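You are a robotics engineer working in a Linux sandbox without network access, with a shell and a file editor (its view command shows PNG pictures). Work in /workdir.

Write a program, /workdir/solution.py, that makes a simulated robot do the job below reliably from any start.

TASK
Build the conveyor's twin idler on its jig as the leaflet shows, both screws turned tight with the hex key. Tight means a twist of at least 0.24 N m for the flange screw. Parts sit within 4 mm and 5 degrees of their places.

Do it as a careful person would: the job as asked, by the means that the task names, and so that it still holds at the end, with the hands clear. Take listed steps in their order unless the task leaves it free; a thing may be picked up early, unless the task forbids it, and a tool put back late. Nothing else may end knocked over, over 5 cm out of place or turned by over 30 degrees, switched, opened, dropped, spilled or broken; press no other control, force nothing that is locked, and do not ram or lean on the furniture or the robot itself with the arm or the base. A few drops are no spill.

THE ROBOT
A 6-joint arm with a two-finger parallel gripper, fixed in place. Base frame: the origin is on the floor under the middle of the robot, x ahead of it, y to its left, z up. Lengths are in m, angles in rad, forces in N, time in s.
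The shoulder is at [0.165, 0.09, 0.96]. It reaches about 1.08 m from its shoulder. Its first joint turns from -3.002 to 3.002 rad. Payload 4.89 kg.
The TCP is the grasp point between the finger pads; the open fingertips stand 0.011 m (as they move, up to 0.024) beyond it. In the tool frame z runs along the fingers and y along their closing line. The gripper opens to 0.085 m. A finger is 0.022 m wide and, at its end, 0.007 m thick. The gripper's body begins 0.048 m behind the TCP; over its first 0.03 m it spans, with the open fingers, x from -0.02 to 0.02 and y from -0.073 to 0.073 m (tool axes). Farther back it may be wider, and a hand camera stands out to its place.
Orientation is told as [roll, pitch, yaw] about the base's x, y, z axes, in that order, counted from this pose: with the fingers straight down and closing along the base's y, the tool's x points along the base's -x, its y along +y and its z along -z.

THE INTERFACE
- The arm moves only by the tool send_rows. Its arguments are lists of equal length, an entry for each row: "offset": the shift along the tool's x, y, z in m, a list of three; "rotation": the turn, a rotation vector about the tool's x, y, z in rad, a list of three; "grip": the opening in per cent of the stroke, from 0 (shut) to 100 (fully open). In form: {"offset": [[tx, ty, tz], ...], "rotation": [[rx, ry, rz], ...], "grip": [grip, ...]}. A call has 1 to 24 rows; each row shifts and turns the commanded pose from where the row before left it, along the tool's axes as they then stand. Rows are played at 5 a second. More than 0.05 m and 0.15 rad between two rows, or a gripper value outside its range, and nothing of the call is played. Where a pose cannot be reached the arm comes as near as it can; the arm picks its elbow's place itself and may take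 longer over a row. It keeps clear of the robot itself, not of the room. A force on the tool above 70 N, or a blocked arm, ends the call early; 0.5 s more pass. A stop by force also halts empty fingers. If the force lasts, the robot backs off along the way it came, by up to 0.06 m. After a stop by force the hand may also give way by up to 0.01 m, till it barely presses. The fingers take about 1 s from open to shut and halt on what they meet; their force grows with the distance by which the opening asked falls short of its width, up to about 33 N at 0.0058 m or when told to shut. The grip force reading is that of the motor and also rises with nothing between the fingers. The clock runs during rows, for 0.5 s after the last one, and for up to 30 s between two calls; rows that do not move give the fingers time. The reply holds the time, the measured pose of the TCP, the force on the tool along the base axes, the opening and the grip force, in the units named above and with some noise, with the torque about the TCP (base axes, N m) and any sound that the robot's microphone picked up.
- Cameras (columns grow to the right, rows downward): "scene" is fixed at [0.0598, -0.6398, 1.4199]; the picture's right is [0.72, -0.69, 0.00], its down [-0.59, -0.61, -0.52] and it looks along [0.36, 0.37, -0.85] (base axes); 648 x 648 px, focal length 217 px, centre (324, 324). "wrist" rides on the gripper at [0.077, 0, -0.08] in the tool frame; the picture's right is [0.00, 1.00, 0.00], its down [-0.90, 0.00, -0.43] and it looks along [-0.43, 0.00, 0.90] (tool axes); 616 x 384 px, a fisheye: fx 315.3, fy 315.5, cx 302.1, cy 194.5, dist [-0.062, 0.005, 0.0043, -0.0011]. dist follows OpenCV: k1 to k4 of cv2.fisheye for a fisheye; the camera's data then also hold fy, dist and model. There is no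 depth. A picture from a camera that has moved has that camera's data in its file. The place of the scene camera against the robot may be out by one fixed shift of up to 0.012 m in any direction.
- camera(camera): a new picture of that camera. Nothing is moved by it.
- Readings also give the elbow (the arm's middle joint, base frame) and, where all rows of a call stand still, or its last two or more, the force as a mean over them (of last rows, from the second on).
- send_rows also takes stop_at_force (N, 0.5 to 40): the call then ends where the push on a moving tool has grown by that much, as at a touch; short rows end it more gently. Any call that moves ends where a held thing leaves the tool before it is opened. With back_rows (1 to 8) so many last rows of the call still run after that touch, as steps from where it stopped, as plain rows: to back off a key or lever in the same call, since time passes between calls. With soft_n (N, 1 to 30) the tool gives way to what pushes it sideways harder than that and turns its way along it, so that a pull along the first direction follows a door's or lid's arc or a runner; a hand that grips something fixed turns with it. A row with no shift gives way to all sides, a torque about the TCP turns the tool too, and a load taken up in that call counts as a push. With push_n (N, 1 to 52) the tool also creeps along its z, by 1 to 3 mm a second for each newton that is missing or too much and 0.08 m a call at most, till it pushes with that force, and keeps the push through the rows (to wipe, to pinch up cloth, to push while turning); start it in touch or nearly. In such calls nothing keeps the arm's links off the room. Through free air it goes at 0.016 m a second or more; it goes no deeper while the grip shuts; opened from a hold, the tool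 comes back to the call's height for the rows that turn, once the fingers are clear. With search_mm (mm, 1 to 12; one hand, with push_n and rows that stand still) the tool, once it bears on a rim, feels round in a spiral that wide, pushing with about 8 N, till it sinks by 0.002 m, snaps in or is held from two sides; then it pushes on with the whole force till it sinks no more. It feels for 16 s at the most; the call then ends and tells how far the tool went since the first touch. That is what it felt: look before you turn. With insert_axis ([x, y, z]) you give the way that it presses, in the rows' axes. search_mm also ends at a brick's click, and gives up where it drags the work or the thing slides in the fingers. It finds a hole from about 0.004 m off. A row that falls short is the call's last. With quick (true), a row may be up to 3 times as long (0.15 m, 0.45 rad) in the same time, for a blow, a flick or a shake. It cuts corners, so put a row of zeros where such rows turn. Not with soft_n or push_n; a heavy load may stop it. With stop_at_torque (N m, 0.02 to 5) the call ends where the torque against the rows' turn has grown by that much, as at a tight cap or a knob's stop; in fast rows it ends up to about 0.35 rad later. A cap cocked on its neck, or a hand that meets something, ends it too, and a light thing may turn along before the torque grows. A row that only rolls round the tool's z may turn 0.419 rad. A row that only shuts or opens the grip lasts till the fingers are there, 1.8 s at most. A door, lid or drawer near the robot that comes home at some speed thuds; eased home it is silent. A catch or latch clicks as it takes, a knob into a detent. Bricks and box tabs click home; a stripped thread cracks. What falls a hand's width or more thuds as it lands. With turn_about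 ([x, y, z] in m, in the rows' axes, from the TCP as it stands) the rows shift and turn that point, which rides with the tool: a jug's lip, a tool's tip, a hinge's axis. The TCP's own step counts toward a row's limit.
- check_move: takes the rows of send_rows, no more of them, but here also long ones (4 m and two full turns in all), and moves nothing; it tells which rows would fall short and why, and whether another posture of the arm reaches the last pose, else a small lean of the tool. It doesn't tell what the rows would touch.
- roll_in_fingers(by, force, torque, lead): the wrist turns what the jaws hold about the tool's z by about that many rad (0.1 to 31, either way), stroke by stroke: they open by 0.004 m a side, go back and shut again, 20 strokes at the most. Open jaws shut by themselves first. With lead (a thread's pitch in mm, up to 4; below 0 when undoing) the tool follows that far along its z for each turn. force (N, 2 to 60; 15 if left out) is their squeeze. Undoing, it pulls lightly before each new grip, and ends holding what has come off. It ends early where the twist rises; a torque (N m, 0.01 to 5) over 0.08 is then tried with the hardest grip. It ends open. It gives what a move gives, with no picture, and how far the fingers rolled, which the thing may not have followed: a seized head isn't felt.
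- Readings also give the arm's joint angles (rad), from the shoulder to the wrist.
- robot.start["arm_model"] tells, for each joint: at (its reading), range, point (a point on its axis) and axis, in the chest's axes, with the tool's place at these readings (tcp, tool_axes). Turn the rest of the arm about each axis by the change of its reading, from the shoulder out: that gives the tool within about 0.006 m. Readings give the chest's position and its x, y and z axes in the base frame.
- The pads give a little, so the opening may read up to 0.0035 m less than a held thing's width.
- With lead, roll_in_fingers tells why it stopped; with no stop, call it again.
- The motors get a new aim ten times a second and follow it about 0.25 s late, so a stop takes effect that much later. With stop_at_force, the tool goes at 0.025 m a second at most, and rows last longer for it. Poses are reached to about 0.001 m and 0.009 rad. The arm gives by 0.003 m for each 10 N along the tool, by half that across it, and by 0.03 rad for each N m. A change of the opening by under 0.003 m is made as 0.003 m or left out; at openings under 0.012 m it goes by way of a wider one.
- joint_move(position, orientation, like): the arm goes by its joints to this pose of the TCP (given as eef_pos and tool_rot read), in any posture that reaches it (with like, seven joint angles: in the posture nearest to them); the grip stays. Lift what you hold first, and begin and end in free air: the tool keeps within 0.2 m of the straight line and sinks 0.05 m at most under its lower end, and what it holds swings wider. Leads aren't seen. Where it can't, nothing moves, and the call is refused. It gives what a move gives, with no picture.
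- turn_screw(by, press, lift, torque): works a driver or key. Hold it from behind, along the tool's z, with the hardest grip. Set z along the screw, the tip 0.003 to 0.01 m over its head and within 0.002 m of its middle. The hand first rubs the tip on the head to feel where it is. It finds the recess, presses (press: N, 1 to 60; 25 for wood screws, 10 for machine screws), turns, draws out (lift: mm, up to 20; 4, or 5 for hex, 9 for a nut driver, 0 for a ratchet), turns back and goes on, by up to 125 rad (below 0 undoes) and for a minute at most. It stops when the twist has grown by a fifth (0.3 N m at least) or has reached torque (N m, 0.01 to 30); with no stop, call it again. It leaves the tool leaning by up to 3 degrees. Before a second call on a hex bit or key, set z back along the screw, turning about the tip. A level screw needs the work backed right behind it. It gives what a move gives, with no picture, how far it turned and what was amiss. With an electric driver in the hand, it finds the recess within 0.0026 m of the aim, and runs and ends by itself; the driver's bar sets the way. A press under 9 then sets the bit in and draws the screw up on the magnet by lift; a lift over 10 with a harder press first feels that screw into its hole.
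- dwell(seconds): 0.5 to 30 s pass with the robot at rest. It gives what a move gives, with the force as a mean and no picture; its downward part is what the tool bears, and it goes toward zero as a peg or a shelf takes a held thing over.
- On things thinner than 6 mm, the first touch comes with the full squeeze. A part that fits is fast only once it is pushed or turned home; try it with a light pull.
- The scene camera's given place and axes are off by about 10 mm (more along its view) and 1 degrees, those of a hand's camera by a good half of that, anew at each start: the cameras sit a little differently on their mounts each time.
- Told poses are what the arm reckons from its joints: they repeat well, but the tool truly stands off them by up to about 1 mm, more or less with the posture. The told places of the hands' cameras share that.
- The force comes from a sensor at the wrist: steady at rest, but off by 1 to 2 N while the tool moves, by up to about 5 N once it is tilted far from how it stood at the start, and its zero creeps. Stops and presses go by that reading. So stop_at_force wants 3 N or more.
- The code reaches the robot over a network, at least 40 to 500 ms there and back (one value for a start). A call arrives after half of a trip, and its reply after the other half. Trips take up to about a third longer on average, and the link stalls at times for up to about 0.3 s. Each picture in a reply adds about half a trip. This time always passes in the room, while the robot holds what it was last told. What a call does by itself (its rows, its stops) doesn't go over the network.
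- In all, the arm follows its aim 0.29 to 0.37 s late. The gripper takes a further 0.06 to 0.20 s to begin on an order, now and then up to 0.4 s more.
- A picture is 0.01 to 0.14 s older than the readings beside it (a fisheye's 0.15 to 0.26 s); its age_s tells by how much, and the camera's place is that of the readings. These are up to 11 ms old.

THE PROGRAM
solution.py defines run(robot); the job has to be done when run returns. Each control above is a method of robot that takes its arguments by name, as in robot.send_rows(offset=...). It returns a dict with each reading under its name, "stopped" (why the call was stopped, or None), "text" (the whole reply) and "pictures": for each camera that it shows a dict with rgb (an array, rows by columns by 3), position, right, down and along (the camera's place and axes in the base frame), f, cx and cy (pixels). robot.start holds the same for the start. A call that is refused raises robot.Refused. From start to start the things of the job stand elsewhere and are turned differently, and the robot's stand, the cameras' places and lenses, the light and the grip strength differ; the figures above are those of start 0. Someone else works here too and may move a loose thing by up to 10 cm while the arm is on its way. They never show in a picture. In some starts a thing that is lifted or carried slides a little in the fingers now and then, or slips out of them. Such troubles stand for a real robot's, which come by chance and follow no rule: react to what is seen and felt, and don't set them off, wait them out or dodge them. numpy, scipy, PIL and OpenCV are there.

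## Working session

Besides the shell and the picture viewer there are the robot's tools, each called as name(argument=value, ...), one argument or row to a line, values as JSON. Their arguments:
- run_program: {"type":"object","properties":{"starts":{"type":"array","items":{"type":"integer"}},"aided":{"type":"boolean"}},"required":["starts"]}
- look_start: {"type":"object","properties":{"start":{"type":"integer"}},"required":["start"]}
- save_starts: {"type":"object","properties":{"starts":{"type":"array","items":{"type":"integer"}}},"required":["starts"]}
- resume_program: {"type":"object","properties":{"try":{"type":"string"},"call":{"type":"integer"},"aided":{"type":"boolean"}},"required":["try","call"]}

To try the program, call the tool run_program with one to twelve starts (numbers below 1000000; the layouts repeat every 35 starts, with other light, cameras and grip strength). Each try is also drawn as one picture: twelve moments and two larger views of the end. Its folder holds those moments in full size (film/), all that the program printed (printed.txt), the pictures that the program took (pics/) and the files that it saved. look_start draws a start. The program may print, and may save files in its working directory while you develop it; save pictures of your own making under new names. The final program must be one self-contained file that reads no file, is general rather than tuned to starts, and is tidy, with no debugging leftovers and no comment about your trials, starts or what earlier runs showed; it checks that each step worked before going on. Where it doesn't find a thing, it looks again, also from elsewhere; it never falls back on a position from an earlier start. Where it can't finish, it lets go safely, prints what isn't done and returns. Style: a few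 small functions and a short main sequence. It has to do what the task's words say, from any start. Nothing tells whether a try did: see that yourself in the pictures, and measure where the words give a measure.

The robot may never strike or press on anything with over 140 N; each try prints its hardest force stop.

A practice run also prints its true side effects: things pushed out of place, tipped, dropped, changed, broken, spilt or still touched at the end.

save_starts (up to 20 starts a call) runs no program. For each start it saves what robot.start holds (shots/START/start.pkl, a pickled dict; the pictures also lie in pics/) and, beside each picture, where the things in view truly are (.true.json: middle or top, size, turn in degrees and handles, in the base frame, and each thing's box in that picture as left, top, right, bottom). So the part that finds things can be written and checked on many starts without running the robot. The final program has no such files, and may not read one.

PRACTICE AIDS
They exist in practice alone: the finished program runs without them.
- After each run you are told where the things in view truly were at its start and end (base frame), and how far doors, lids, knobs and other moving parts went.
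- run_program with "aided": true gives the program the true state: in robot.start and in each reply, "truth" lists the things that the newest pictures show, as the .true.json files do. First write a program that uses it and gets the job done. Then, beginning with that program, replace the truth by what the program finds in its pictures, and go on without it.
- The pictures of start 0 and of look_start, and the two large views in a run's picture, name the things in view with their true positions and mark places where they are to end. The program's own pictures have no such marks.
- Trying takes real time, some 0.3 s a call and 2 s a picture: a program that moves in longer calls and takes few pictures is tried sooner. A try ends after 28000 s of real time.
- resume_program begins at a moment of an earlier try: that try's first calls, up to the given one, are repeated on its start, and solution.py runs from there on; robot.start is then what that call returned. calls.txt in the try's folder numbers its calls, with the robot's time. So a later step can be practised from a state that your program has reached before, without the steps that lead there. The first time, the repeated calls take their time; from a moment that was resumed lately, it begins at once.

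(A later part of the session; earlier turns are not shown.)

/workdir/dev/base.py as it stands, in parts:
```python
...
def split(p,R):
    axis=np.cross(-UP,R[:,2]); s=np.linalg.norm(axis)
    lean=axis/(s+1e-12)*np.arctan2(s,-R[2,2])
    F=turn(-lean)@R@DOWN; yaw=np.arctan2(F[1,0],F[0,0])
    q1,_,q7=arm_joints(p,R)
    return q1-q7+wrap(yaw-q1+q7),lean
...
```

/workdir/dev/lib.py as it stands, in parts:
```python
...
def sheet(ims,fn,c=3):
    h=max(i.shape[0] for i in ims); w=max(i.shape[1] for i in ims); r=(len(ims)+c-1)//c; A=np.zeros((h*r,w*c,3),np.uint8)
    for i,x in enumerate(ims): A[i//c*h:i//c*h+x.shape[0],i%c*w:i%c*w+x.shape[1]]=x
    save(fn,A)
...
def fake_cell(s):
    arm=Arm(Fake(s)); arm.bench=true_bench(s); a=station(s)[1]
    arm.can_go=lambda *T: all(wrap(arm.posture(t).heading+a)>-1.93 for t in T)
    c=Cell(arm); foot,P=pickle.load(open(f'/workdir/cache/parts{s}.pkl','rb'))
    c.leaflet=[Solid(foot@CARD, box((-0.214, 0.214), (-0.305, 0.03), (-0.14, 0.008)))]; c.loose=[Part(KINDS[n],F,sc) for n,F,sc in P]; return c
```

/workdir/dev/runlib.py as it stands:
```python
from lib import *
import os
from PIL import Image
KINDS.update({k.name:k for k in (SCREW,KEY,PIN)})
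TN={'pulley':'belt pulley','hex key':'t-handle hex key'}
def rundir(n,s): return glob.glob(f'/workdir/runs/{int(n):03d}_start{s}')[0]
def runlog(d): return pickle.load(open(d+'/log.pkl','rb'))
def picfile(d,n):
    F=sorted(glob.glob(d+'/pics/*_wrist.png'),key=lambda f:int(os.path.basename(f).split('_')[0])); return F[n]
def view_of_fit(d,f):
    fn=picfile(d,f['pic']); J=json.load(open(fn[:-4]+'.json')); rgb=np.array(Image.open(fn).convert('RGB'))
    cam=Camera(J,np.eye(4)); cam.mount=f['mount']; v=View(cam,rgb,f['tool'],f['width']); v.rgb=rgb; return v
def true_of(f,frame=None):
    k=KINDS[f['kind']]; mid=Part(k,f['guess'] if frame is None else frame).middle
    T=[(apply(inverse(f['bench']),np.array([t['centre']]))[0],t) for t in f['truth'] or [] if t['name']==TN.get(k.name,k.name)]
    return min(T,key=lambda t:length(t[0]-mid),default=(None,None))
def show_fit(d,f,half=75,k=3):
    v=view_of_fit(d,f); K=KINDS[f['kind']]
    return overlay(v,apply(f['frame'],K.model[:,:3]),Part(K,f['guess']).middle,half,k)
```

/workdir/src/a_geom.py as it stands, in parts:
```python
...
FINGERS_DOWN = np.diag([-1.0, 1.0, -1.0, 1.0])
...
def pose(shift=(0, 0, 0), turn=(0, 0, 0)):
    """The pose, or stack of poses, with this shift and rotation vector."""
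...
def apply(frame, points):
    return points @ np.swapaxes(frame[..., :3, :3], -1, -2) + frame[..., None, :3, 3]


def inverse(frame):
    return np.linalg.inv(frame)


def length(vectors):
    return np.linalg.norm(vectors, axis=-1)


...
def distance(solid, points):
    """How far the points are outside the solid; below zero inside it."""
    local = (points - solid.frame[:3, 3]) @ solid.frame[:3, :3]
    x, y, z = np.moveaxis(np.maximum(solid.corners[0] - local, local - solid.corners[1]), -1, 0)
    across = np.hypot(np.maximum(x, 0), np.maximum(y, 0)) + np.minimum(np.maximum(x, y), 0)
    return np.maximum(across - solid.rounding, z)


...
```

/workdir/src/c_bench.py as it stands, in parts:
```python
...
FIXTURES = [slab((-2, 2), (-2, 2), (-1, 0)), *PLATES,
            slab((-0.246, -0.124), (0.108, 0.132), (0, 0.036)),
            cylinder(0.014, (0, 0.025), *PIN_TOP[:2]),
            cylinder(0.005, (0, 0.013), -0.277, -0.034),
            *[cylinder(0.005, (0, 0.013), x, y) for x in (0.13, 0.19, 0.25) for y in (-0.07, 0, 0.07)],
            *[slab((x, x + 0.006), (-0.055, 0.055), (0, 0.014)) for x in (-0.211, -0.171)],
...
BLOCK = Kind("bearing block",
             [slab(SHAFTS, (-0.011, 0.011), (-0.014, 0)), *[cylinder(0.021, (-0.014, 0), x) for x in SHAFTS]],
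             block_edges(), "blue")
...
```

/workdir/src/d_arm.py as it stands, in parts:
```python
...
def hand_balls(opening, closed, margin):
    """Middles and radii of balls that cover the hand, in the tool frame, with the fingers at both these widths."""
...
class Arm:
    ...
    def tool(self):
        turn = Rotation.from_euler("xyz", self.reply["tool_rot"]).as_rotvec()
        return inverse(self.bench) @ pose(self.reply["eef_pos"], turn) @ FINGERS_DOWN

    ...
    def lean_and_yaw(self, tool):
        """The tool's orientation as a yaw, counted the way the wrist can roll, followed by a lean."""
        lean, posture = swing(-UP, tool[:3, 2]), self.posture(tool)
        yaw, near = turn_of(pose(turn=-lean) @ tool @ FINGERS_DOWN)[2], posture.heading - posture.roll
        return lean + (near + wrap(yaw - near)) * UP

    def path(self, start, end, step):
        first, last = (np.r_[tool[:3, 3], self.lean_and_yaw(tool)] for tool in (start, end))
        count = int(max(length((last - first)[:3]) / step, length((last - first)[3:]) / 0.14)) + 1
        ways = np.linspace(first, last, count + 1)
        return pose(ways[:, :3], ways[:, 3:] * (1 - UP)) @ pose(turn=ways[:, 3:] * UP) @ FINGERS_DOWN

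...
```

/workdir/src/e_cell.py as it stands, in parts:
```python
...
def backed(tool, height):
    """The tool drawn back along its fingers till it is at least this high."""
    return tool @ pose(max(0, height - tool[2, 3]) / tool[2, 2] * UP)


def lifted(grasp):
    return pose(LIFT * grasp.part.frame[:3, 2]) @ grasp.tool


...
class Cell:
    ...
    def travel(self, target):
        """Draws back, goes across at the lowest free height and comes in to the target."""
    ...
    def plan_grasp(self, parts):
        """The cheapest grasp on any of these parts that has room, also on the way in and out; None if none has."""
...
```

```bash
cd /workdir && cat > dev/t_hit.py <<'E'
from runlib import *
d=rundir(19,0); L=runlog(d); C=[x for x in L if x[0]=='call']; B=L[-1][1]
def T(k):
    r=C[k-1][3]; return inverse(B)@pose(r['eef_pos'],Rotation.from_euler('xyz',r['tool_rot']).as_rotvec())@FINGERS_DOWN
c=fake_cell(0); a=c.arm; a.bench=B
for k in (61,64,65,66): print(k,C[k-1][1],(T(k)[:3,3]*1000).round(), a.lean_and_yaw(T(k)).round(2), C[k-1][3]['wrist_force'])
a.reply=dict(C[60][3]); 
g=c.plan_grasp([p for p in c.loose if p.kind is BLOCK]); print(g.part.middle, g.tool[:3,3], a.lean_and_yaw(g.tool).round(2), g.opening)
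a.opening=g.opening
def mv(t): print('move',(t[:3,3]*1000).round(),a.lean_and_yaw(t).round(2), len(a.path(a.tool,t,0.045)))
a.move=mv
c.travel(lifted(g))
way=a.path(a.tool,backed(lifted(g),0.06),0.02)
for w in way:
    pts,rad=hand_balls(0.085,0.085,0.0); p2,r2=hand_balls(0.038,0.038,0.0)
    print((w[:3,3]*1000).round(), [round(1000*min((distance(s,apply(w,p))-r).min() for s in FIXTURES[-2:])) for p,r in ((pts,rad),(p2,r2))])
E
cd dev && OMP_NUM_THREADS=1 python t_hit.py
```

```text
61 send_rows [243. -97. 197.] [-0.3  -0.21 -0.26] [0.4, -0.5, 0.6]
64 send_rows [-14.   9. 100.] [-0.09 -0.07 -0.31] [2.4, -1.8, -0.7]
65 send_rows [-17.  13. 161.] [-0.09 -0.07 -0.32] [0.0, 0.2, -0.1]
66 send_rows [-18.  14. 159.] [-0.09 -0.07 -0.31] [-0.2, 0.0, 0.0]
[-0.10557551  0.0465642   0.01339661] [-0.10557551  0.0465642   0.03086584] [-0.    0.   -0.37] 0.038
move [-106.   47.   66.] [-0.    0.   -0.37] 10
move [-106.   47.   66.] [-0.    0.   -0.37] 10
[243. -97. 197.] [134, 134]
[226. -90. 190.] [129, 129]
[208. -82. 184.] [125, 125]
[191. -75. 177.] [120, 120]
[173. -68. 171.] [109, 109]
[156. -61. 164.] [94, 94]
[138. -54. 157.] [78, 78]
[121. -47. 151.] [66, 62]
[104. -39. 144.] [51, 45]
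[ 86. -32. 138.] [39, 31]
[ 69. -25. 131.] [33, 21]
[ 51. -18. 125.] [24, 5]
[ 34. -11. 118.] [24, -1]
[ 16.  -4. 112.] [25, 2]
[ -1.   4. 105.] [19, 3]
[-18.  11.  99.] [16, -4]
[-36.  18.  92.] [15, -6]
[-53.  25.  85.] [16, -2]
[-71.  32.  79.] [16, 16]
[-88.  39.  72.] [31, 31]
[-106.   47.   66.] [34, 34]
```

```bash
cd /workdir
for s in 1 3 4 5 6 7; do echo "== $s"; grep -nE "!!|SOUND|TRUE in hand" runs/019_start$s/events.txt | awk '!/err \[ *-?[01]\.[0-9]* +-?[01]\.[0-9]* +-?[01]\.[0-9]* *\] tilt [0-2]\./' | cut -c1-170 | sed 's/(the readings.*//' | uniq | head -24; done
```

```text
== 1
8:   99.5 #69      TRUE in hand err [-0.9  0.2  0. ] tilt 1 (thought 0) z 60
13:  120.6 #79     TRUE in hand err [-0.6 -0.4  2.1] tilt 0 (thought 0) z 44
18:  134.2 #89      TRUE in hand err [ 0.4  0.6 -0.3] tilt 0 (thought 0) z 58
23:  152.7 #98     TRUE in hand err [ 0.6  0.9 13.7] tilt 0 (thought 0) z 69
28:  164.1 #107      TRUE in hand err [0.4 0.7 0.5] tilt 1 (thought 0) z 59
33:  183.9 #117     TRUE in hand err [-0.4  1.2 13.7] tilt 0 (thought 0) z 69
38:  194.8 #126      TRUE in hand err [-1.3  0.8  0.6] tilt 0 (thought 0) z 66
43:  211.1 #134     TRUE in hand err [-2.   0.1 36.6] tilt 0 (thought 0) z 106
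48:  222.7 #143      TRUE in hand err [-1.1  0.8  1.1] tilt 0 (thought 0) z 61
53:  239.4 #151     TRUE in hand err [-1.8  0.9 36.2] tilt 0 (thought 0) z 106
58:  250.0 #159      TRUE in hand err [-1.3  0.4  1. ] tilt 0 (thought 0) z 59
67:  278.7 #177      TRUE in hand err [-0.5  0.7  0.7] tilt 13 (thought 14) z 62
70:  281.9 #179      TRUE in hand err [-0.2  1.   0.2] tilt 1 (thought 0) z 146
77:  307.3 #195      TRUE in hand err [-0.3  0.8  1.3] tilt 1 (thought 0) z 60
81:  317.1 #202      TRUE in hand err [-1.4 -0.2  0.6] tilt 0 (thought 0) z 105
83:  322.4 #203     TRUE in hand err [-1.4 -0.2 12.6] tilt 0 (thought 0) z 105
88:  332.6 #211      TRUE in hand err [-1.2  0.2  0.8] tilt 0 (thought 0) z 66
93:  347.3 #219     TRUE in hand err [-1.  -1.6 14.8] tilt 0 (thought 0) z 106
98:  358.5 #227      TRUE in hand err [ 1.1 -1.2 -0. ] tilt 1 (thought 0) z 58
107:  384.2 #244      TRUE in hand err [-0.8  0.3 -0.6] tilt 13 (thought 13) z 63
110:  387.3 #247      TRUE in hand err [-0.5 -0.1 -0.2] tilt 1 (thought 0) z 100
115:  405.9 #260      TRUE in hand err [-0.3  1.1 -0.3] tilt 0 (thought 0) z 58
124:  430.9 #277      TRUE in hand err [0.2 0.8 0.5] tilt 0 (thought 0) z 58
131:  450.3 #293      TRUE in hand err [ 0.5  0.6 -0.2] tilt 0 (thought 0) z 59
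== 3
8:  101.2 #69      TRUE in hand err [ 0.6 -0.1 -0.2] tilt 3 (thought 3) z 63
12:  121.3 #78      TRUE in hand err [ 0.1 -0.3 -0.1] tilt 0 (thought 0) z 42
18:  138.0 #88      TRUE in hand err [ 0.3 -0.6  0.8] tilt 0 (thought 0) z 59
23:  154.0 #94     TRUE in hand err [ 0.4  0.1 14.9] tilt 0 (thought 0) z 71
28:  164.6 #103      TRUE in hand err [-0.  -0.3  1.7] tilt 1 (thought 0) z 60
33:  184.0 #113     TRUE in hand err [-0.  -0.  14.8] tilt 0 (thought 0) z 70
38:  195.6 #122      TRUE in hand err [ 1.2 -0.3 -0.3] tilt 1 (thought 0) z 62
43:  212.2 #130     TRUE in hand err [ 1.2 -0.8 33.2] tilt 0 (thought 1) z 104
48:  227.0 #140      TRUE in hand err [-0.   0.3  0.4] tilt 1 (thought 0) z 64
55:  247.0 #155      TRUE in hand err [-0.1 -0.1  0.9] tilt 0 (thought 0) z 61
60:  262.9 #163     TRUE in hand err [-0.3 -0.4 37.1] tilt 0 (thought 0) z 106
65:  274.3 #171      TRUE in hand err [-0.6 -0.   0.9] tilt 0 (thought 0) z 64
74:  303.5 #189      TRUE in hand err [-0.3 -0.2  1.2] tilt 0 (thought 0) z 60
83:  332.2 #208      TRUE in hand err [0.6 0.  0.8] tilt 1 (thought 0) z 60
88:  346.2 #216     TRUE in hand err [ 0.5  0.4 15.3] tilt 0 (thought 0) z 107
93:  358.1 #225      TRUE in hand err [0.2 0.2 0.5] tilt 0 (thought 0) z 62
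98:  373.4 #233     TRUE in hand err [ 1.   0.3 13.7] tilt 0 (thought 0) z 106
103:  383.5 #241      TRUE in hand err [-0.2  0.2  1.3] tilt 1 (thought 0) z 60
112:  406.3 #257      TRUE in hand err [ 0.5 -0.2  0.5] tilt 0 (thought 0) z 65
121:  431.0 #273      TRUE in hand err [ 0.3 -0.3  1.3] tilt 2 (thought 0) z 64
124:  439.7 #279      TRUE in hand err [ 0.9 -0.9 -0.1] tilt 0 (thought 0) z 23
129:  452.3 #289      TRUE in hand err [0.5 0.4 1.2] tilt 1 (thought 0) z 61
137:  476.3 #304      TRUE in hand err [-0.2 -0.1  1.1] tilt 0 (thought 0) z 99
145:  529.7 #320      TRUE in hand err [-0.9 -0.1  1.3] tilt 0 (thought 0) z 99
== 4
8:  104.1 #71      TRUE in hand err [-0.4 -0.4  1. ] tilt 1 (thought 0) z 60
17:  140.2 #90      TRUE in hand err [ 0.5 -1.1  0.1] tilt 0 (thought 0) z 59
20:  142.0 #91      TRUE in hand err [  0.2  -1.  118.9] tilt 0 (thought 0) z 141
21:  144.0 #92   !! Setback('the arm was stopped: stopped in row 3: the held thing left the tool; the commanded pose is now the measured one') tcp[  36.9 -109.3  140.4] F
29:  230.6 #160      TRUE in hand err [-0.9 -0.9  0.4] tilt 1 (thought 0) z 59
34:  249.2 #169     TRUE in hand err [-0.2 -0.8 13.8] tilt 0 (thought 0) z 70
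39:  260.5 #178      TRUE in hand err [ 0.2 -1.4  0.6] tilt 0 (thought 0) z 59
44:  279.7 #187     TRUE in hand err [-0.9 -0.6 14. ] tilt 0 (thought 0) z 69
49:  291.5 #196      TRUE in hand err [-0.4 -1.   0.8] tilt 1 (thought 1) z 60
54:  308.5 #204     TRUE in hand err [-0.1 -1.5 35.3] tilt 0 (thought 0) z 104
60:  328.9 #219    !! Setback('no part to take was found in a place where the hand has room') tcp[80.1 10.2 68.1] F[2.4, -0.1, -0.3] w35.7
61:  328.9 #219   !! Setback('no part to take was found in a place where the hand has room') tcp[80.1 10.2 68.1] F[2.4, -0.1, -0.3] w35.7
69:  418.3 #286      TRUE in hand err [ 1.1 -0.9  0.6] tilt 1 (thought 0) z 67
74:  433.8 #294     TRUE in hand err [-2.5 -0.8 35.2] tilt 0 (thought 0) z 105
78:  440.5 #300    !! Setback('the pulley is not where it was') tcp[189.4 153.4  58.9] F[0.2, 0.1, 0.5] w51.7
79:  440.5 #300   !! Setback('the pulley is not where it was') tcp[189.4 153.4  58.9] F[0.2, 0.1, 0.5] w51.7
87:  528.4 #369      TRUE in hand err [-0.  -0.9  0.7] tilt 0 (thought 0) z 59
96:  557.8 #387      TRUE in hand err [-0.  -0.6  1.8] tilt 0 (thought 0) z 61
105:  587.0 #405      TRUE in hand err [-1.  -0.7  0.2] tilt 0 (thought 0) z 60
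110:  603.8 #414     TRUE in hand err [-0.5 -0.7 14.9] tilt 0 (thought 0) z 106
115:  614.3 #422      TRUE in hand err [-1.4 -0.5  1.3] tilt 0 (thought 0) z 61
120:  628.2 #430     TRUE in hand err [-1.  -0.6 14.7] tilt 0 (thought 0) z 106
125:  637.8 #438      TRUE in hand err [-1.4 -0.8  0.2] tilt 14 (thought 16) z 61
128:  639.6 #439      TRUE in hand err [-0.9  0.1  1.4] tilt 14 (thought 16) z 141
== 5
8:  116.7 #73      TRUE in hand err [ 0.2 -0.4  0.5] tilt 3 (thought 3) z 63
12:  139.5 #83      TRUE in hand err [0.1 0.1 0.5] tilt 0 (thought 0) z 43
18:  157.0 #93      TRUE in hand err [1.2 0.4 0.3] tilt 0 (thought 0) z 59
23:  176.8 #102     TRUE in hand err [ 0.7 -0.3 14. ] tilt 0 (thought 0) z 70
28:  188.7 #111      TRUE in hand err [-0.   0.4  0.4] tilt 0 (thought 0) z 59
33:  208.6 #120     TRUE in hand err [-0.5  0.1 13.5] tilt 0 (thought 0) z 69
38:  221.1 #129      TRUE in hand err [-0.5 -0.2  1.2] tilt 0 (thought 0) z 66
43:  238.7 #137     TRUE in hand err [ 0.6  0.2 34.2] tilt 0 (thought 0) z 104
49:  253.3 #149      TRUE in hand err [-4.6  0.1  1.2] tilt 24 (thought 24) z 60
52:  258.0 #151      TRUE in hand err [-4.4 -0.2  2.2] tilt 0 (thought 0) z 148
54:  264.9 #156      TRUE in hand err [-3.4  0.2  0.4] tilt 40 (thought 0) z 135
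67:  297.4 #164   !! Setback('the short spacer does not go into its place') tcp[ 34.7   1.  133.7] F[0.2, 0.7, 0.4] w23.6
69:  305.7 #170      TRUE in hand err [ 1.7 -0.1  6.9] tilt 0 (thought 0) z 31
77:  406.6 #242      TRUE in hand err [ 0.1  0.5 -0.1] tilt 0 (thought 0) z 59
82:  423.6 #250     TRUE in hand err [-0.  -0.8 36.9] tilt 0 (thought 0) z 106
87:  434.9 #258      TRUE in hand err [ 0.  -0.2  1.5] tilt 0 (thought 0) z 60
96:  467.0 #277      TRUE in hand err [0.3 0.1 7. ] tilt 1 (thought 0) z 59
101:  485.0 #286      TRUE in hand err [0.5 0.3 5.4] tilt 0 (thought 1) z 84
111:  507.0 #292      TRUE in hand err [2.1 0.1 3.6] tilt 0 (thought 1) z 82
114:  513.5 #293   !! Setback('the pulley does not go into its place') tcp[36.3 -1.5 81.8] F[0.4, 1.4, 0.0] w33.7
116:  516.0 #295      TRUE in hand err [ 2.2 -0.   7.3] tilt 1 (thought 0) z 81
124:  617.2 #368      TRUE in hand err [0.3 0.1 0.3] tilt 0 (thought 0) z 60
133:  647.7 #386      TRUE in hand err [ 0.  -0.2  0.4] tilt 0 (thought 0) z 60
138:  662.9 #394     TRUE in hand err [-0.  -0.5 14.8] tilt 0 (thought 0) z 106
== 6
8:  117.7 #71      TRUE in hand err [0.5 0.5 1.8] tilt 4 (thought 4) z 65
11:  121.6 #73      TRUE in hand err [ 0.6 -0.8  1.4] tilt 1 (thought 1) z 162
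14:  138.4 #80     TRUE in hand err [-3.6  0.8 30. ] tilt 0 (thought 0) z 74
19:  152.3 #88      TRUE in hand err [-0.4  1.1  1.5] tilt 1 (thought 0) z 66
24:  173.1 #97     TRUE in hand err [ 0.2  0.6 13.6] tilt 0 (thought 0) z 69
29:  188.0 #107      TRUE in hand err [-0.4  1.   1.9] tilt 1 (thought 1) z 60
32:  192.2 #109      TRUE in hand err [-0.2  1.1 -0.1] tilt 0 (thought 0) z 148
35:  208.9 #116     TRUE in hand err [ 0.5  0.6 15.5] tilt 0 (thought 0) z 70
40:  221.5 #125      TRUE in hand err [0.4 0.7 1. ] tilt 1 (thought 0) z 61
45:  238.6 #133     TRUE in hand err [ 0.3  1.4 36.4] tilt 0 (thought 1) z 106
50:  250.8 #141      TRUE in hand err [-0.3  0.8  0.2] tilt 24 (thought 22) z 65
53:  254.4 #144      TRUE in hand err [0.2 0.6 1. ] tilt 3 (thought 0) z 102
54:  262.9 #148      TRUE in hand err [0.6 0.7 1.6] tilt 0 (thought 0) z 27
59:  274.3 #156      TRUE in hand err [0.3 0.6 1.6] tilt 0 (thought 0) z 61
64:  291.8 #164     TRUE in hand err [-0.2  0.7 36.3] tilt 0 (thought 0) z 105
68:  298.8 #170    !! Setback('the pulley is not where it was') tcp[-176.  -129.    57.9] F[-1.2, -0.3, 0.7] w51.1
69:  298.8 #170   !! Setback('the pulley is not where it was') tcp[-176.  -129.    57.9] F[-1.2, -0.3, 0.7] w51.1
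77:  400.0 #239      TRUE in hand err [0.4 1.1 1.5] tilt 0 (thought 0) z 60
87:  438.7 #263      TRUE in hand err [-3.4  1.   2.8] tilt 1 (thought 1) z 61
91:  448.3 #270      TRUE in hand err [-4.2  0.5  2. ] tilt 6 (thought 0) z 140
93:  450.6 #271      TRUE in hand err [-3.5  0.9  0.7] tilt 1 (thought 0) z 79
101:  471.7 #282      TRUE in hand err [0.1 0.6 1.4] tilt 0 (thought 0) z 61
106:  483.3 #287     TRUE in hand err [ 0.3  0.5 15.7] tilt 0 (thought 0) z 107
111:  495.8 #295      TRUE in hand err [-0.2  1.7  2.2] tilt 0 (thought 0) z 62
== 7
8:  115.0 #71      TRUE in hand err [-0.3 -0.3  0.4] tilt 1 (thought 0) z 66
15:  137.0 #86      TRUE in hand err [ 1.  -0.2  0.1] tilt 1 (thought 0) z 65
22:  163.4 #103      TRUE in hand err [ 0.7 -0.1 -0.3] tilt 0 (thought 0) z 60
31:  201.1 #123      TRUE in hand err [ 1.3 -0.4 -0.7] tilt 0 (thought 0) z 58
36:  222.4 #133     TRUE in hand err [ 0.7 -0.3 14.1] tilt 0 (thought 0) z 70
41:  236.0 #142      TRUE in hand err [ 1.4  0.2 -0.8] tilt 0 (thought 0) z 58
46:  256.2 #151     TRUE in hand err [ 1.5 -0.  13.9] tilt 0 (thought 0) z 69
51:  268.3 #160      TRUE in hand err [ 1.3  0.6 -1. ] tilt 1 (thought 0) z 65
56:  285.1 #168     TRUE in hand err [ 0.8  0.5 35.4] tilt 0 (thought 0) z 105
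61:  298.5 #177      TRUE in hand err [ 0.5 -0.6 -0.4] tilt 0 (thought 0) z 63
64:  302.4 #180      TRUE in hand err [ 0.4  0.3 -0.2] tilt 3 (thought 0) z 160
65:  311.3 #184      TRUE in hand err [1.4 0.6 0.7] tilt 0 (thought 0) z 30
70:  321.6 #192      TRUE in hand err [ 0.5 -0.   0.6] tilt 0 (thought 0) z 60
75:  338.5 #200     TRUE in hand err [ 1.2 -0.3 34. ] tilt 0 (thought 0) z 103
80:  348.9 #208      TRUE in hand err [ 0.8 -0.2 -0.1] tilt 0 (thought 0) z 58
89:  377.4 #225      TRUE in hand err [-0.2 -0.3  0.5] tilt 0 (thought 0) z 58
97:  401.7 #240    !! Setback('the long spacer is not where it was') tcp[ 33.1 150.9  59.3] F[0.5, -0.5, 0.7] w40.5
98:  401.7 #240   !! Setback('the long spacer is not where it was') tcp[ 33.1 150.9  59.3] F[0.5, -0.5, 0.7] w40.5
106:  496.3 #307      TRUE in hand err [ 0.4  0.1 -0.4] tilt 1 (thought 0) z 59
111:  511.0 #315     TRUE in hand err [ 0.9 -0.2 13.5] tilt 0 (thought 0) z 105
116:  522.3 #323      TRUE in hand err [ 0.9 -0.4 -0.2] tilt 26 (thought 24) z 60
119:  526.1 #325      TRUE in hand err [ 1.1 -0.2 -0.2] tilt 2 (thought 0) z 149
122:  537.8 #331     TRUE in hand err [ 1.7 -0.2 11.7] tilt 0 (thought 0) z 105
127:  548.5 #339      TRUE in hand err [ 0.9 -0.4 -0. ] tilt 1 (thought 1) z 58
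```

```bash
cd /workdir && for s in 3 4 7 5; do echo "== $s"; awk '/flange screw at/{f=1} f' runs/019_start$s/events.txt | cut -c1-150 | sed 's/(the readings.*//; s/the arm was stopped: stopped//' | grep -vE "reach_for $|pick $|twist" | tail -16; done
```

```text
== 3
  472.4 #302    -> flange screw at [-140.  120.   41.] tilt 0 pitch 0 slack 16 w 12
  476.3 #304      TRUE in hand err [-0.2 -0.1  1.1] tilt 0 (thought 0) z 99
  478.0 #305   -> tcp[-139.9  119.7   97.6] F[-0.2, -0.4, -1.1] w13.2
  478.0 #306  insert flange screw [-36.   0. 130.]
  487.0 #312   -> off [-0.3  0.1  0.9] tcp[-36.2  -0.2 149.4] F[0.1, 0.1, 0.3] w13.2
  487.0 #313  roll_in_fingers ['width: 0.0199', 'fingers rolled: 7.994', 'strokes: 4']
  525.8 #318    -> flange screw at [-180.  120.   41.] tilt 0 pitch 0 slack 16 w 12
  529.7 #320      TRUE in hand err [-0.9 -0.1  1.3] tilt 0 (thought 0) z 99
  531.4 #321   -> tcp[-180.6  119.7   98.1] F[-0.2, 0.0, -0.8] w11.2
  531.4 #322  insert flange screw [ 36.   0. 130.]
  531.4 #322      TRUE in hand err [-178.7  -55.    -7.5] tilt 0 (thought 0) z 141
  533.0 #323   !! Setback(' in row 2: the held thing left the tool; the commanded pose is now the measured one') tcp[-180.
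  533.0 #323  END
== 4
  729.5 #498    -> flange screw at [-140.  120.   41.] tilt 0 pitch 0 slack 16 w 12
  733.8 #500      TRUE in hand err [-0.3 -0.5  1.3] tilt 0 (thought 0) z 99
  735.5 #501   -> tcp[-140.2  119.8   97.7] F[0.2, -0.5, -0.1] w13.3
  735.5 #502  insert flange screw [-36.   0. 130.]
  744.3 #508   -> off [-0.2  0.3  0.9] tcp[-36.5   0.6 150.1] F[0.3, 0.1, 1.0] w12.9
  744.3 #509  roll_in_fingers ['width: 0.0197', 'fingers rolled: 7.994', 'strokes: 4']
  785.8 #514    -> flange screw at [-180.  120.   41.] tilt 0 pitch 0 slack 16 w 12
  789.6 #516      TRUE in hand err [-0.6 -1.2  1.3] tilt 0 (thought 0) z 99
  791.4 #517   -> tcp[-180.2  120.3   98.2] F[0.2, -0.2, -0.2] w11.6
  791.4 #518  insert flange screw [ 36.   0. 130.]
  791.4 #518      TRUE in hand err [-2.6  9.1 60.7] tilt 3 (thought 0) z 140
  792.6 #519   !! Setback(' in row 2: the held thing left the tool; the commanded pose is now the measured one') tcp[-180.
  792.6 #519  END
== 7
  629.3 #388      TRUE in hand err [0.4 0.3 0.2] tilt 1 (thought 0) z 98
  631.1 #389   -> tcp[-140.7  119.2   97.7] F[1.0, -0.8, 0.1] w13.1
  631.1 #390  insert flange screw [-36.   0. 130.]
  641.0 #396   -> off [-0.3 -0.5  1.2] tcp[-36.5  -0.2 149.8] F[0.7, -0.7, 1.1] w12.7
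  641.0 #397  roll_in_fingers ['width: 0.0196', 'fingers rolled: 7.994', 'strokes: 4']
  682.6 #403    -> flange screw at [-180.  120.   41.] tilt 0 pitch 0 slack 16 w 12
  686.7 #405      TRUE in hand err [ 2.1  0.5 -0.4] tilt 0 (thought 0) z 98
  688.5 #406   -> tcp[-180.   120.4   97.6] F[0.4, -0.5, -0.4] w11.6
  688.5 #407  insert flange screw [ 36.   0. 130.]
  700.0 #414   -> off [ 0.5 -0.3  0.9] tcp[ 36.3  -0.3 150. ] F[0.3, -0.9, 0.6] w11.6
  700.0 #414     TRUE in hand err [-0.  -0.6  0.6] tilt 0 (thought 0) z 149
  700.0 #415  roll_in_fingers ['width: 0.0184', 'fingers rolled: 7.994', 'strokes: 4']
  737.8 #420    -> hex key at [-230.  120.  101.] tilt 0 pitch 0 slack 16 w 16
  741.9 #422      TRUE in hand err [ 1.1  2.3 35. ] tilt 5 (thought 0) z 153
  743.9 #423   !! Setback(' in row 5: the held thing left the tool; the commanded pose is now the measured one') tcp[-230.
  743.9 #423  END
== 5
 1023.9 #563   stroke False roll 2.33 [-0.09, -0.17, 0.01] tcp[3.520e+01 1.000e-01 2.479e+02] F[0.7, 0.1, 2.9] w16.0
 1037.5 #569   stroke False roll 2.34 [0.07, -0.04, 0.01] tcp[ 3.590e+01 -2.000e-01  2.468e+02] F[0.9, 0.6, 3.7] w16.0
 1050.9 #575   stroke False roll 2.34 [0.15, -0.12, 0.02] tcp[ 3.550e+01 -2.000e-01  2.457e+02] F[1.6, 1.3, 3.9] w16.0
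 1064.0 #581   stroke False roll 2.34 [0.1, 0.06, 0.02] tcp[3.570e+01 2.000e-01 2.446e+02] F[0.5, 1.2, 6.9] w16.0
 1076.6 #587   stroke True roll 1.13 [-0.09, 0.15, 0.03] tcp[ 35.8  -0.3 243.4] F[-0.1, -0.2, 0.4] w16.0
 1102.2 #609   -> tcp[ 35.8  -0.6 263.8] F[0.6, 0.5, -1.4] w16.0
 1102.2 #610  insert hex key [-230.  120.  109.]
 1105.0 #611      TRUE in hand err [ 0.2  1.7 12.5] tilt 2 (thought 1) z 161
 1107.5 #613      TRUE in hand err [-1.7  1.8 10.5] tilt 2 (thought 0) z 159
 1108.7 #614      TRUE in hand err [-0.8  1.3  9.1] tilt 2 (thought 0) z 158
 1112.3 #617      TRUE in hand err [ -1.5   0.4 -43.9] tilt 3 (thought 1) z 105
 1118.0 #618   -> off [  0.6   3.1 -12.7] tcp[-229.4  122.4  104.5] F[0.5, 0.5, -0.5] w14.4
 1125.4 #623    -> guard pin at [115. 135. 100.] tilt 0 pitch 0 slack 16 w 18
 1129.6 #625      TRUE in hand err [-0.6 -0.4 35.2] tilt 0 (thought 0) z 153
 1131.2 #626   !! Setback(' in row 5: the held thing left the tool; the commanded pose is now the measured one') tcp[114.5
 1131.2 #626  END
```

```bash
cd /workdir && for s in 1 6; do echo "== $s"; awk '/hex key at/{f=1} f' runs/019_start$s/events.txt | cut -c1-140 | sed 's/(the readings.*//; s/the arm was stopped: stopped//' | grep -vE "reach_for $|pick $" | head -48; done
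```

```text
== 1
  578.7 #338    -> hex key at [-230.  120.  101.] tilt 0 pitch 0 slack 16 w 16
  582.8 #340      TRUE in hand err [-0.9  1.4  0.5] tilt 1 (thought 0) z 152
  584.4 #341   -> tcp[-229.9  119.8  152.1] F[0.1, -0.1, -1.2] w16.0
  584.4 #341  tighten 
  586.9 #342      TRUE in hand err [ 0.1 -0.7  0.2] tilt 0 (thought 0) z 261
  594.5 #345   twist 0.03
  599.8 #347   stroke False roll 2.34 [0.09, 0.03, 0.05] tcp[-35.5   0.4 240.1] F[0.0, -0.2, 4.5] w16.0
  612.3 #353   stroke False roll 2.34 [0.23, 0.06, 0.03] tcp[-35.7   0.3 236.6] F[-1.0, 1.5, 4.4] w16.0
  625.4 #359   stroke False roll 2.34 [0.08, 0.06, 0.03] tcp[-3.600e+01 -2.000e-01  2.356e+02] F[-0.6, 0.2, 4.0] w16.0
  627.6 #361      TRUE in hand err [ 0.5 -1.1  2.6] tilt 0 (thought 0) z 244
  637.5 #365   stroke False roll 2.34 [-0.11, 0.07, 0.03] tcp[-35.9   0.  237.4] F[0.0, -0.8, 6.2] w16.0
  639.7 #367      TRUE in hand err [ 0.8 -0.6  6.8] tilt 0 (thought 0) z 247
  649.5 #371   stroke False roll 2.34 [0.09, 0.04, 0.05] tcp[-3.590e+01 -1.000e-01  2.402e+02] F[-0.7, 0.1, 4.5] w16.0
  661.3 #377   stroke True roll 1.23 [0.05, 0.01, 0.07] tcp[-35.8  -0.4 238.9] F[0.5, -0.6, 0.0] w16.0
  663.4 #379   twist -0.43
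  664.2 #380      TRUE in hand err [0.5 1.1 8.2] tilt 1 (thought 0) z 259
  666.3 #381   -> tcp[-35.5  -0.3 258.8] F[-0.4, -0.2, -0.6] w16.0
  666.3 #381  tighten 
  666.3 #381      TRUE in hand err [-0.8 -0.6  8.1] tilt 1 (thought 0) z 252
  676.0 #385   twist 0.0
  680.8 #387   stroke False roll 2.34 [-0.06, -0.21, 0.03] tcp[ 3.640e+01 -2.000e-01  2.464e+02] F[1.2, -1.0, 4.1] w16.0
  680.8 #387      TRUE in hand err [ 1.1 -0.6  7.6] tilt 1 (thought 1) z 253
  693.2 #393   stroke False roll 2.34 [0.05, -0.05, 0.01] tcp[ 36.4  -0.3 244.5] F[-0.5, -0.3, 4.7] w16.0
  695.6 #395      TRUE in hand err [-0.4 -1.7 13.8] tilt 2 (thought 0) z 256
  698.4 #396      TRUE in hand err [-3.6  4.8 18.8] tilt 9 (thought 0) z 256
  702.5 #398      TRUE in hand err [-4.7  4.3 14.6] tilt 8 (thought 0) z 251
  704.1 #399      TRUE in hand err [-1.5  4.6 14.4] tilt 6 (thought 0) z 250
  707.8 #400   stroke False roll 2.33 [-0.02, -0.11, 0.03] tcp[ 35.9  -0.3 250. ] F[-0.3, 0.0, 6.5] w0.0
  707.8 #400      TRUE in hand err [-0.9  5.7 20.8] tilt 8 (thought 0) z 257
  708.9 #401      TRUE in hand err [-1.   6.6 23.4] tilt 8 (thought 0) z 259
  710.0 #402      TRUE in hand err [ 5.2  3.6 23.8] tilt 8 (thought 0) z 260
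  714.4 #404      TRUE in hand err [ 5.7  4.5 14.6] tilt 8 (thought 0) z 250
  716.4 #405      TRUE in hand err [ 6.8 -7.8  9. ] tilt 11 (thought 0) z 244
  720.6 #406   stroke False roll 2.34 [0.06, 0.04, 0.02] tcp[ 3.620e+01 -1.000e-01  2.436e+02] F[-0.4, -0.2, 3.6] w0.0
  720.6 #406      TRUE in hand err [ 6.2 -5.7 15.8] tilt 9 (thought 0) z 251
  721.7 #407      TRUE in hand err [ 6.3 -5.9 18. ] tilt 9 (thought 0) z 253
  722.7 #408      TRUE in hand err [-1.7 -7.9 18.4] tilt 9 (thought 0) z 253
  727.1 #410      TRUE in hand err [-1.5 -9.1 15.7] tilt 9 (thought 0) z 251
  728.5 #411      TRUE in hand err [-4.  -9.3 16. ] tilt 12 (thought 1) z 250
  732.2 #412   stroke False roll 2.35 [0.1, 0.06, 0.01] tcp[ 35.7  -0.3 249.6] F[-0.1, -1.9, 6.0] w0.0
  732.2 #412      TRUE in hand err [-4.2 -8.4 22.2] tilt 11 (thought 0) z 256
  733.3 #413      TRUE in hand err [-4.1 -9.7 25. ] tilt 11 (thought 0) z 259
  734.4 #414      TRUE in hand err [-10.4  -1.3  25.1] tilt 11 (thought 0) z 259
  737.7 #415      TRUE in hand err [-8.9 -0.4 25.1] tilt 11 (thought 0) z 259
  738.8 #416      TRUE in hand err [-8.6 -0.6 15.7] tilt 11 (thought 0) z 249
  740.8 #417      TRUE in hand err [12.4  8.9  7.4] tilt 15 (thought 0) z 240
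  744.5 #418   stroke False roll 2.34 [0.03, 0.1, 0.01] tcp[ 35.7   0.7 240. ] F[-2.5, -1.1, 2.1] w0.0
  744.5 #418      TRUE in hand err [10.6  8.7 15.6] tilt 14 (thought 0) z 248
== 6
  854.8 #490    -> hex key at [-230.  120.  101.] tilt 0 pitch 0 slack 16 w 16
  859.1 #492      TRUE in hand err [0.3 1.  1.9] tilt 1 (thought 0) z 154
  861.0 #493   -> tcp[-229.7  120.2  152.5] F[0.4, -0.2, -0.7] w16.0
  861.0 #493  tighten 
  863.5 #494      TRUE in hand err [-1.1 -0.3  5.1] tilt 0 (thought 0) z 261
  871.6 #497   twist -0.01
  877.2 #499   stroke False roll 2.34 [0.07, 0.02, 0.03] tcp[-35.4  -0.3 241.4] F[1.4, -1.8, 2.8] w16.0
  890.5 #505   stroke False roll 2.34 [0.13, -0.01, 0.0] tcp[-36.   -0.3 240.1] F[0.7, -1.0, 6.4] w16.0
  890.5 #505      TRUE in hand err [ 0.6 -0.7  5.5] tilt 0 (thought 0) z 248
  893.0 #507      TRUE in hand err [-1.  -0.2  5.6] tilt 0 (thought 1) z 251
  904.4 #511   stroke False roll 2.33 [0.21, 0.01, 0.03] tcp[-3.580e+01  1.000e-01  2.391e+02] F[0.3, -1.5, 4.5] w16.0
  917.7 #517   stroke False roll 2.34 [0.06, -0.08, 0.03] tcp[-3.580e+01 -1.000e-01  2.378e+02] F[0.8, -1.6, 3.2] w16.0
  930.4 #523   stroke False roll 2.34 [0.17, 0.1, 0.02] tcp[-35.6  -0.3 236.7] F[-0.2, -0.2, 4.5] w16.0
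  932.9 #525      TRUE in hand err [-0.5 -0.3  9.9] tilt 0 (thought 0) z 248
  943.4 #529   stroke True roll 2.22 [0.1, -0.01, 0.01] tcp[-36.1  -0.3 240.8] F[0.0, -0.7, 0.3] w16.0
  945.7 #531   twist 0.0
  948.0 #533   twist 0.0
  950.2 #535   twist 0.01
  952.5 #537   twist 0.0
  954.8 #539   twist 0.02
  957.1 #541   twist 0.01
  959.6 #543   twist 0.31
  961.9 #545   twist 0.37
  964.2 #547   twist 0.37
  966.5 #549   twist 0.45
  969.8 #551   -> tcp[-3.570e+01 -1.000e-01  2.612e+02] F[0.0, -1.2, -0.7] w16.0
  969.8 #551  tighten 
  975.7 #552      TRUE in hand err [0.  2.6 9.7] tilt 5 (thought 1) z 252
  979.7 #553      TRUE in hand err [-1.   3.9  9.7] tilt 5 (thought 0) z 250
  983.4 #556   twist 0.0
  985.1 #557      TRUE in hand err [3.2 2.9 9.4] tilt 7 (thought 2) z 237
  989.0 #558   stroke False roll 2.34 [-0.16, -0.39, 0.02] tcp[ 37.8  -0.9 234.9] F[2.4, -2.7, 5.2] w16.0
  991.4 #560      TRUE in hand err [2.2 4.5 9.3] tilt 6 (thought 1) z 246
  997.4 #563      TRUE in hand err [ 6.1 -1.8  9.1] tilt 7 (thought 0) z 245
 1001.3 #564   stroke False roll 2.33 [0.25, -0.15, 0.02] tcp[ 35.9   0.7 243.7] F[0.1, 0.0, 4.6] w16.0
 1003.8 #566      TRUE in hand err [ 6.4 -1.3 14.1] tilt 8 (thought 0) z 254
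 1011.0 #569      TRUE in hand err [-94.3 143.8 158.1] tilt 71 (thought 0) z 241
 1014.4 #570   stroke True roll 1.28 [0.3, -0.01, 0.02] tcp[ 36.    0.4 239. ] F[0.1, -2.1, 0.0] w0.0
 1014.4 #570      TRUE in hand err [-131.1  118.3  171. ] tilt 90 (thought 0) z 240
 1016.7 #572   twist 0.0
 1016.7 #572      TRUE in hand err [-126.1  123.5  171.1] tilt 90 (thought 0) z 240
 1019.0 #574   twist 0.0
 1019.0 #574      TRUE in hand err [-121.1  128.5  171. ] tilt 90 (thought 0) z 240
 1021.3 #576   twist -0.02
 1021.3 #576      TRUE in hand err [-115.7  133.2  171.1] tilt 90 (thought 0) z 240
 1023.6 #578   twist 0.02
 1023.6 #578      TRUE in hand err [-111.1  137.3  171. ] tilt 90 (thought 0) z 240
 1025.9 #580   twist 0.01
```

```bash
cd /workdir && for d in runs/018_start18 runs/019_start?; do echo "$d picks $(grep -c ' pick $' $d/events.txt) : $(grep -E '!!' $d/events.txt | sed -E 's/.*Setback\(.//; s/the arm was stopped: stopped//; s/; the commanded.*tcp/ /; s/\(the read.*tcp//; s/F\[.*//' | uniq | cut -c1-75 | tr '\n' '|')"; done; cat > dev/t_slide.py <<'E'
from runlib import *
import sys
for s in sys.argv[2:]:
    d=rundir(sys.argv[1],s); C=[x for x in runlog(d) if x[0]=='call']; prev=None; n=0
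    for i,c in enumerate(C):
        h=c[3].get('inhand')
        if c[1]=='check_move' or c[1]=='camera': continue
        if h is None: prev=None; continue
        if prev is not None and prev[0][0]==h[0] and length(prev[0][1]-h[1])>0.0024 and not c[2] and c[3]['width']<prev[2]+0.004:
            print(s,'#',i+1,h[0],'d',((h[1]-prev[0][1])*1000).round(1),'tilt',prev[0][2],h[2],'z',round(1000*(prev[0][4][2,3]-.72)),'>',round(1000*(h[4][2,3]-.72)),'xy',round(1000*length((h[4]-prev[0][4])[:2,3])),'w',c[3]['width'],c[3]['wrist_force'])
        prev=(h,i,c[3]['width'])
E
cd dev; python t_slide.py 19 1 2 3 4 5 6 7 | awk '!/w 0.0 /' | cut -c1-150 | head -50
```

```text
runs/018_start18 picks 5 : the bearing block is not where it was') tcp[  3.7 124.1  59.9] | in row 4: the held thing left the tool [-3.620e+01 -1.000e-01  1.472e+02] |the short spacer has slipped out of the fingers') tcp[ -0.  130.2  59. ] |
runs/019_start0 picks 5 :  in row 9: the force on the tool passed its limit at 88 N (the readings are| in row 9: the force on the tool passed its limit at 87 N (the readings are| in row 9: the force on the tool passed its limit at 88 N (the readings are| in row 9: the force on the tool passed its limit at 89 N (the readings are| in row 9: the force on the tool passed its limit at 117 N (the readings ar|
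runs/019_start1 picks 17 : the hex key has slipped out of the fingers') tcp[-230.4  120.3  158.4] |
runs/019_start2 picks 20 : the pulley is not where it was') tcp[287.6 143.3  58.6] |
runs/019_start3 picks 16 :  in row 2: the held thing left the tool [-180.7  119.7  139.7] |
runs/019_start4 picks 18 :  in row 3: the held thing left the tool [  36.9 -109.3  140.4] |no part to take was found in a place where the hand has room') tcp[80.1 10.|the pulley is not where it was') tcp[189.4 153.4  58.9] | in row 2: the held thing left the tool [-180.3  120.5  139.5] |
runs/019_start5 picks 19 : the short spacer does not go into its place') tcp[ 34.7   1.  133.7] |the pulley does not go into its place') tcp[36.3 -1.5 81.8] | in row 5: the held thing left the tool [114.5 134.9 152.1] |
runs/019_start6 picks 20 : the pulley is not where it was') tcp[-176.  -129.    57.9] | in row 3: the held thing left the tool [ -1.  131.8 140.2] |the hex key has slipped out of the fingers') tcp[-230.3  120.2  158. ] |
runs/019_start7 picks 19 : the long spacer is not where it was') tcp[ 33.1 150.9  59.3] | in row 5: the held thing left the tool [-230.1  120.4  153. ] |
1 # 362 t-handle hex key d [ 0.  -0.7  2.6] tilt 0 0 z 245 > 244 xy 0 w 0.016 [-0.2, -0.7, -0.7]
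1 # 368 t-handle hex key d [ 0.3 -0.3  4.5] tilt 0 0 z 247 > 247 xy 1 w 0.016 [-0.3, -0.4, -0.6]
5 # 296 belt pulley d [ 0.5 -0.3  2.9] tilt 0 1 z 160 > 81 xy 134 w 0.0337 [-0.2, 0.1, -0.2]
5 # 520 t-handle hex key d [-1.   0.2  4.7] tilt 0 1 z 246 > 246 xy 0 w 0.016 [0.5, -0.2, -0.5]
5 # 560 t-handle hex key d [ 0.7 -0.3  5.6] tilt 0 1 z 253 > 253 xy 0 w 0.016 [0.1, 0.0, -0.9]
6 # 495 t-handle hex key d [-1.6 -1.   3.6] tilt 1 0 z 262 > 261 xy 229 w 0.016 [-0.4, 0.0, -0.4]
6 # 526 t-handle hex key d [-0.5  0.4  4.8] tilt 0 0 z 247 > 248 xy 0 w 0.016 [0.3, -1.3, -0.5]
6 # 561 t-handle hex key d [-1.8  1.8 -0.9] tilt 7 6 z 245 > 246 xy 0 w 0.0164 [-1.7, -1.5, 0.4]
6 # 567 t-handle hex key d [0.2 0.7 4.4] tilt 7 8 z 254 > 254 xy 0 w 0.016 [0.9, -1.3, -0.7]
```

```bash
cd /workdir/dev && cat > t_v.py <<'E'
from runlib import *
ims=[]
for s in (3,4,6,5):
    d=rundir(19,s); F=sorted(glob.glob(d+'/pics/*_wrist.png'),key=lambda f:int(os.path.basename(f).split('_')[0]))
    ims.append(np.array(Image.open(F[-1]).convert('RGB')))
    L=runlog(d); B=L[-1][1]
    for t in L[-1][3]+L[-1][4]:
        if t['name'] in ('flange screw','t-handle hex key','guard pin'): print(s,t['name'],(apply(inverse(B),np.array([t['centre']]))[0]*1000).round(),t['tilt'],t['yaw'],t['size'])
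sheet(ims,'look.png',2)
E
python t_v.py | sort -u
```

```text
3 flange screw [-285.  -64.   18.] 139 95.0 [0.021, 0.021, 0.02]
3 flange screw [-307. -136.   13.] 58 -165.0 [0.021, 0.021, 0.02]
3 flange screw [-36.  -0. 118.] 0 81.0 [0.021, 0.021, 0.02]
3 guard pin [115. 135.  53.] 0 -180.0 [0.018, 0.018, 0.108]
3 t-handle hex key [-230.  120.   55.] 0 -90.0 [0.07, 0.016, 0.105]
4 flange screw [-174.  128.   45.] 1 -176.0 [0.021, 0.021, 0.02]
4 flange screw [-174.  128.   47.] 3 -176.0 [0.021, 0.021, 0.02]
4 flange screw [-37.  -1. 118.] 0 86.0 [0.021, 0.021, 0.02]
4 guard pin [115. 134.  53.] 0 -180.0 [0.018, 0.018, 0.108]
4 t-handle hex key [-230.  119.   55.] 0 -90.0 [0.07, 0.016, 0.105]
5 flange screw [ 36.   0. 113.] 0 -125.0 [0.021, 0.021, 0.02]
5 flange screw [-37.   0. 113.] 0 -100.0 [0.021, 0.021, 0.02]
5 guard pin [114. 135.  54.] 0 -136.0 [0.018, 0.018, 0.108]
5 guard pin [115. 135.  54.] 0 -136.0 [0.018, 0.018, 0.108]
6 flange screw [ 36.   0. 117.] 0 59.0 [0.021, 0.021, 0.02]
6 flange screw [-36.   0. 111.] 0 -173.0 [0.021, 0.021, 0.02]
6 guard pin [115. 135.  52.] 0 -180.0 [0.018, 0.018, 0.108]
6 t-handle hex key [  36. -177.    6.] 90 -157.0 [0.07, 0.016, 0.105]
```

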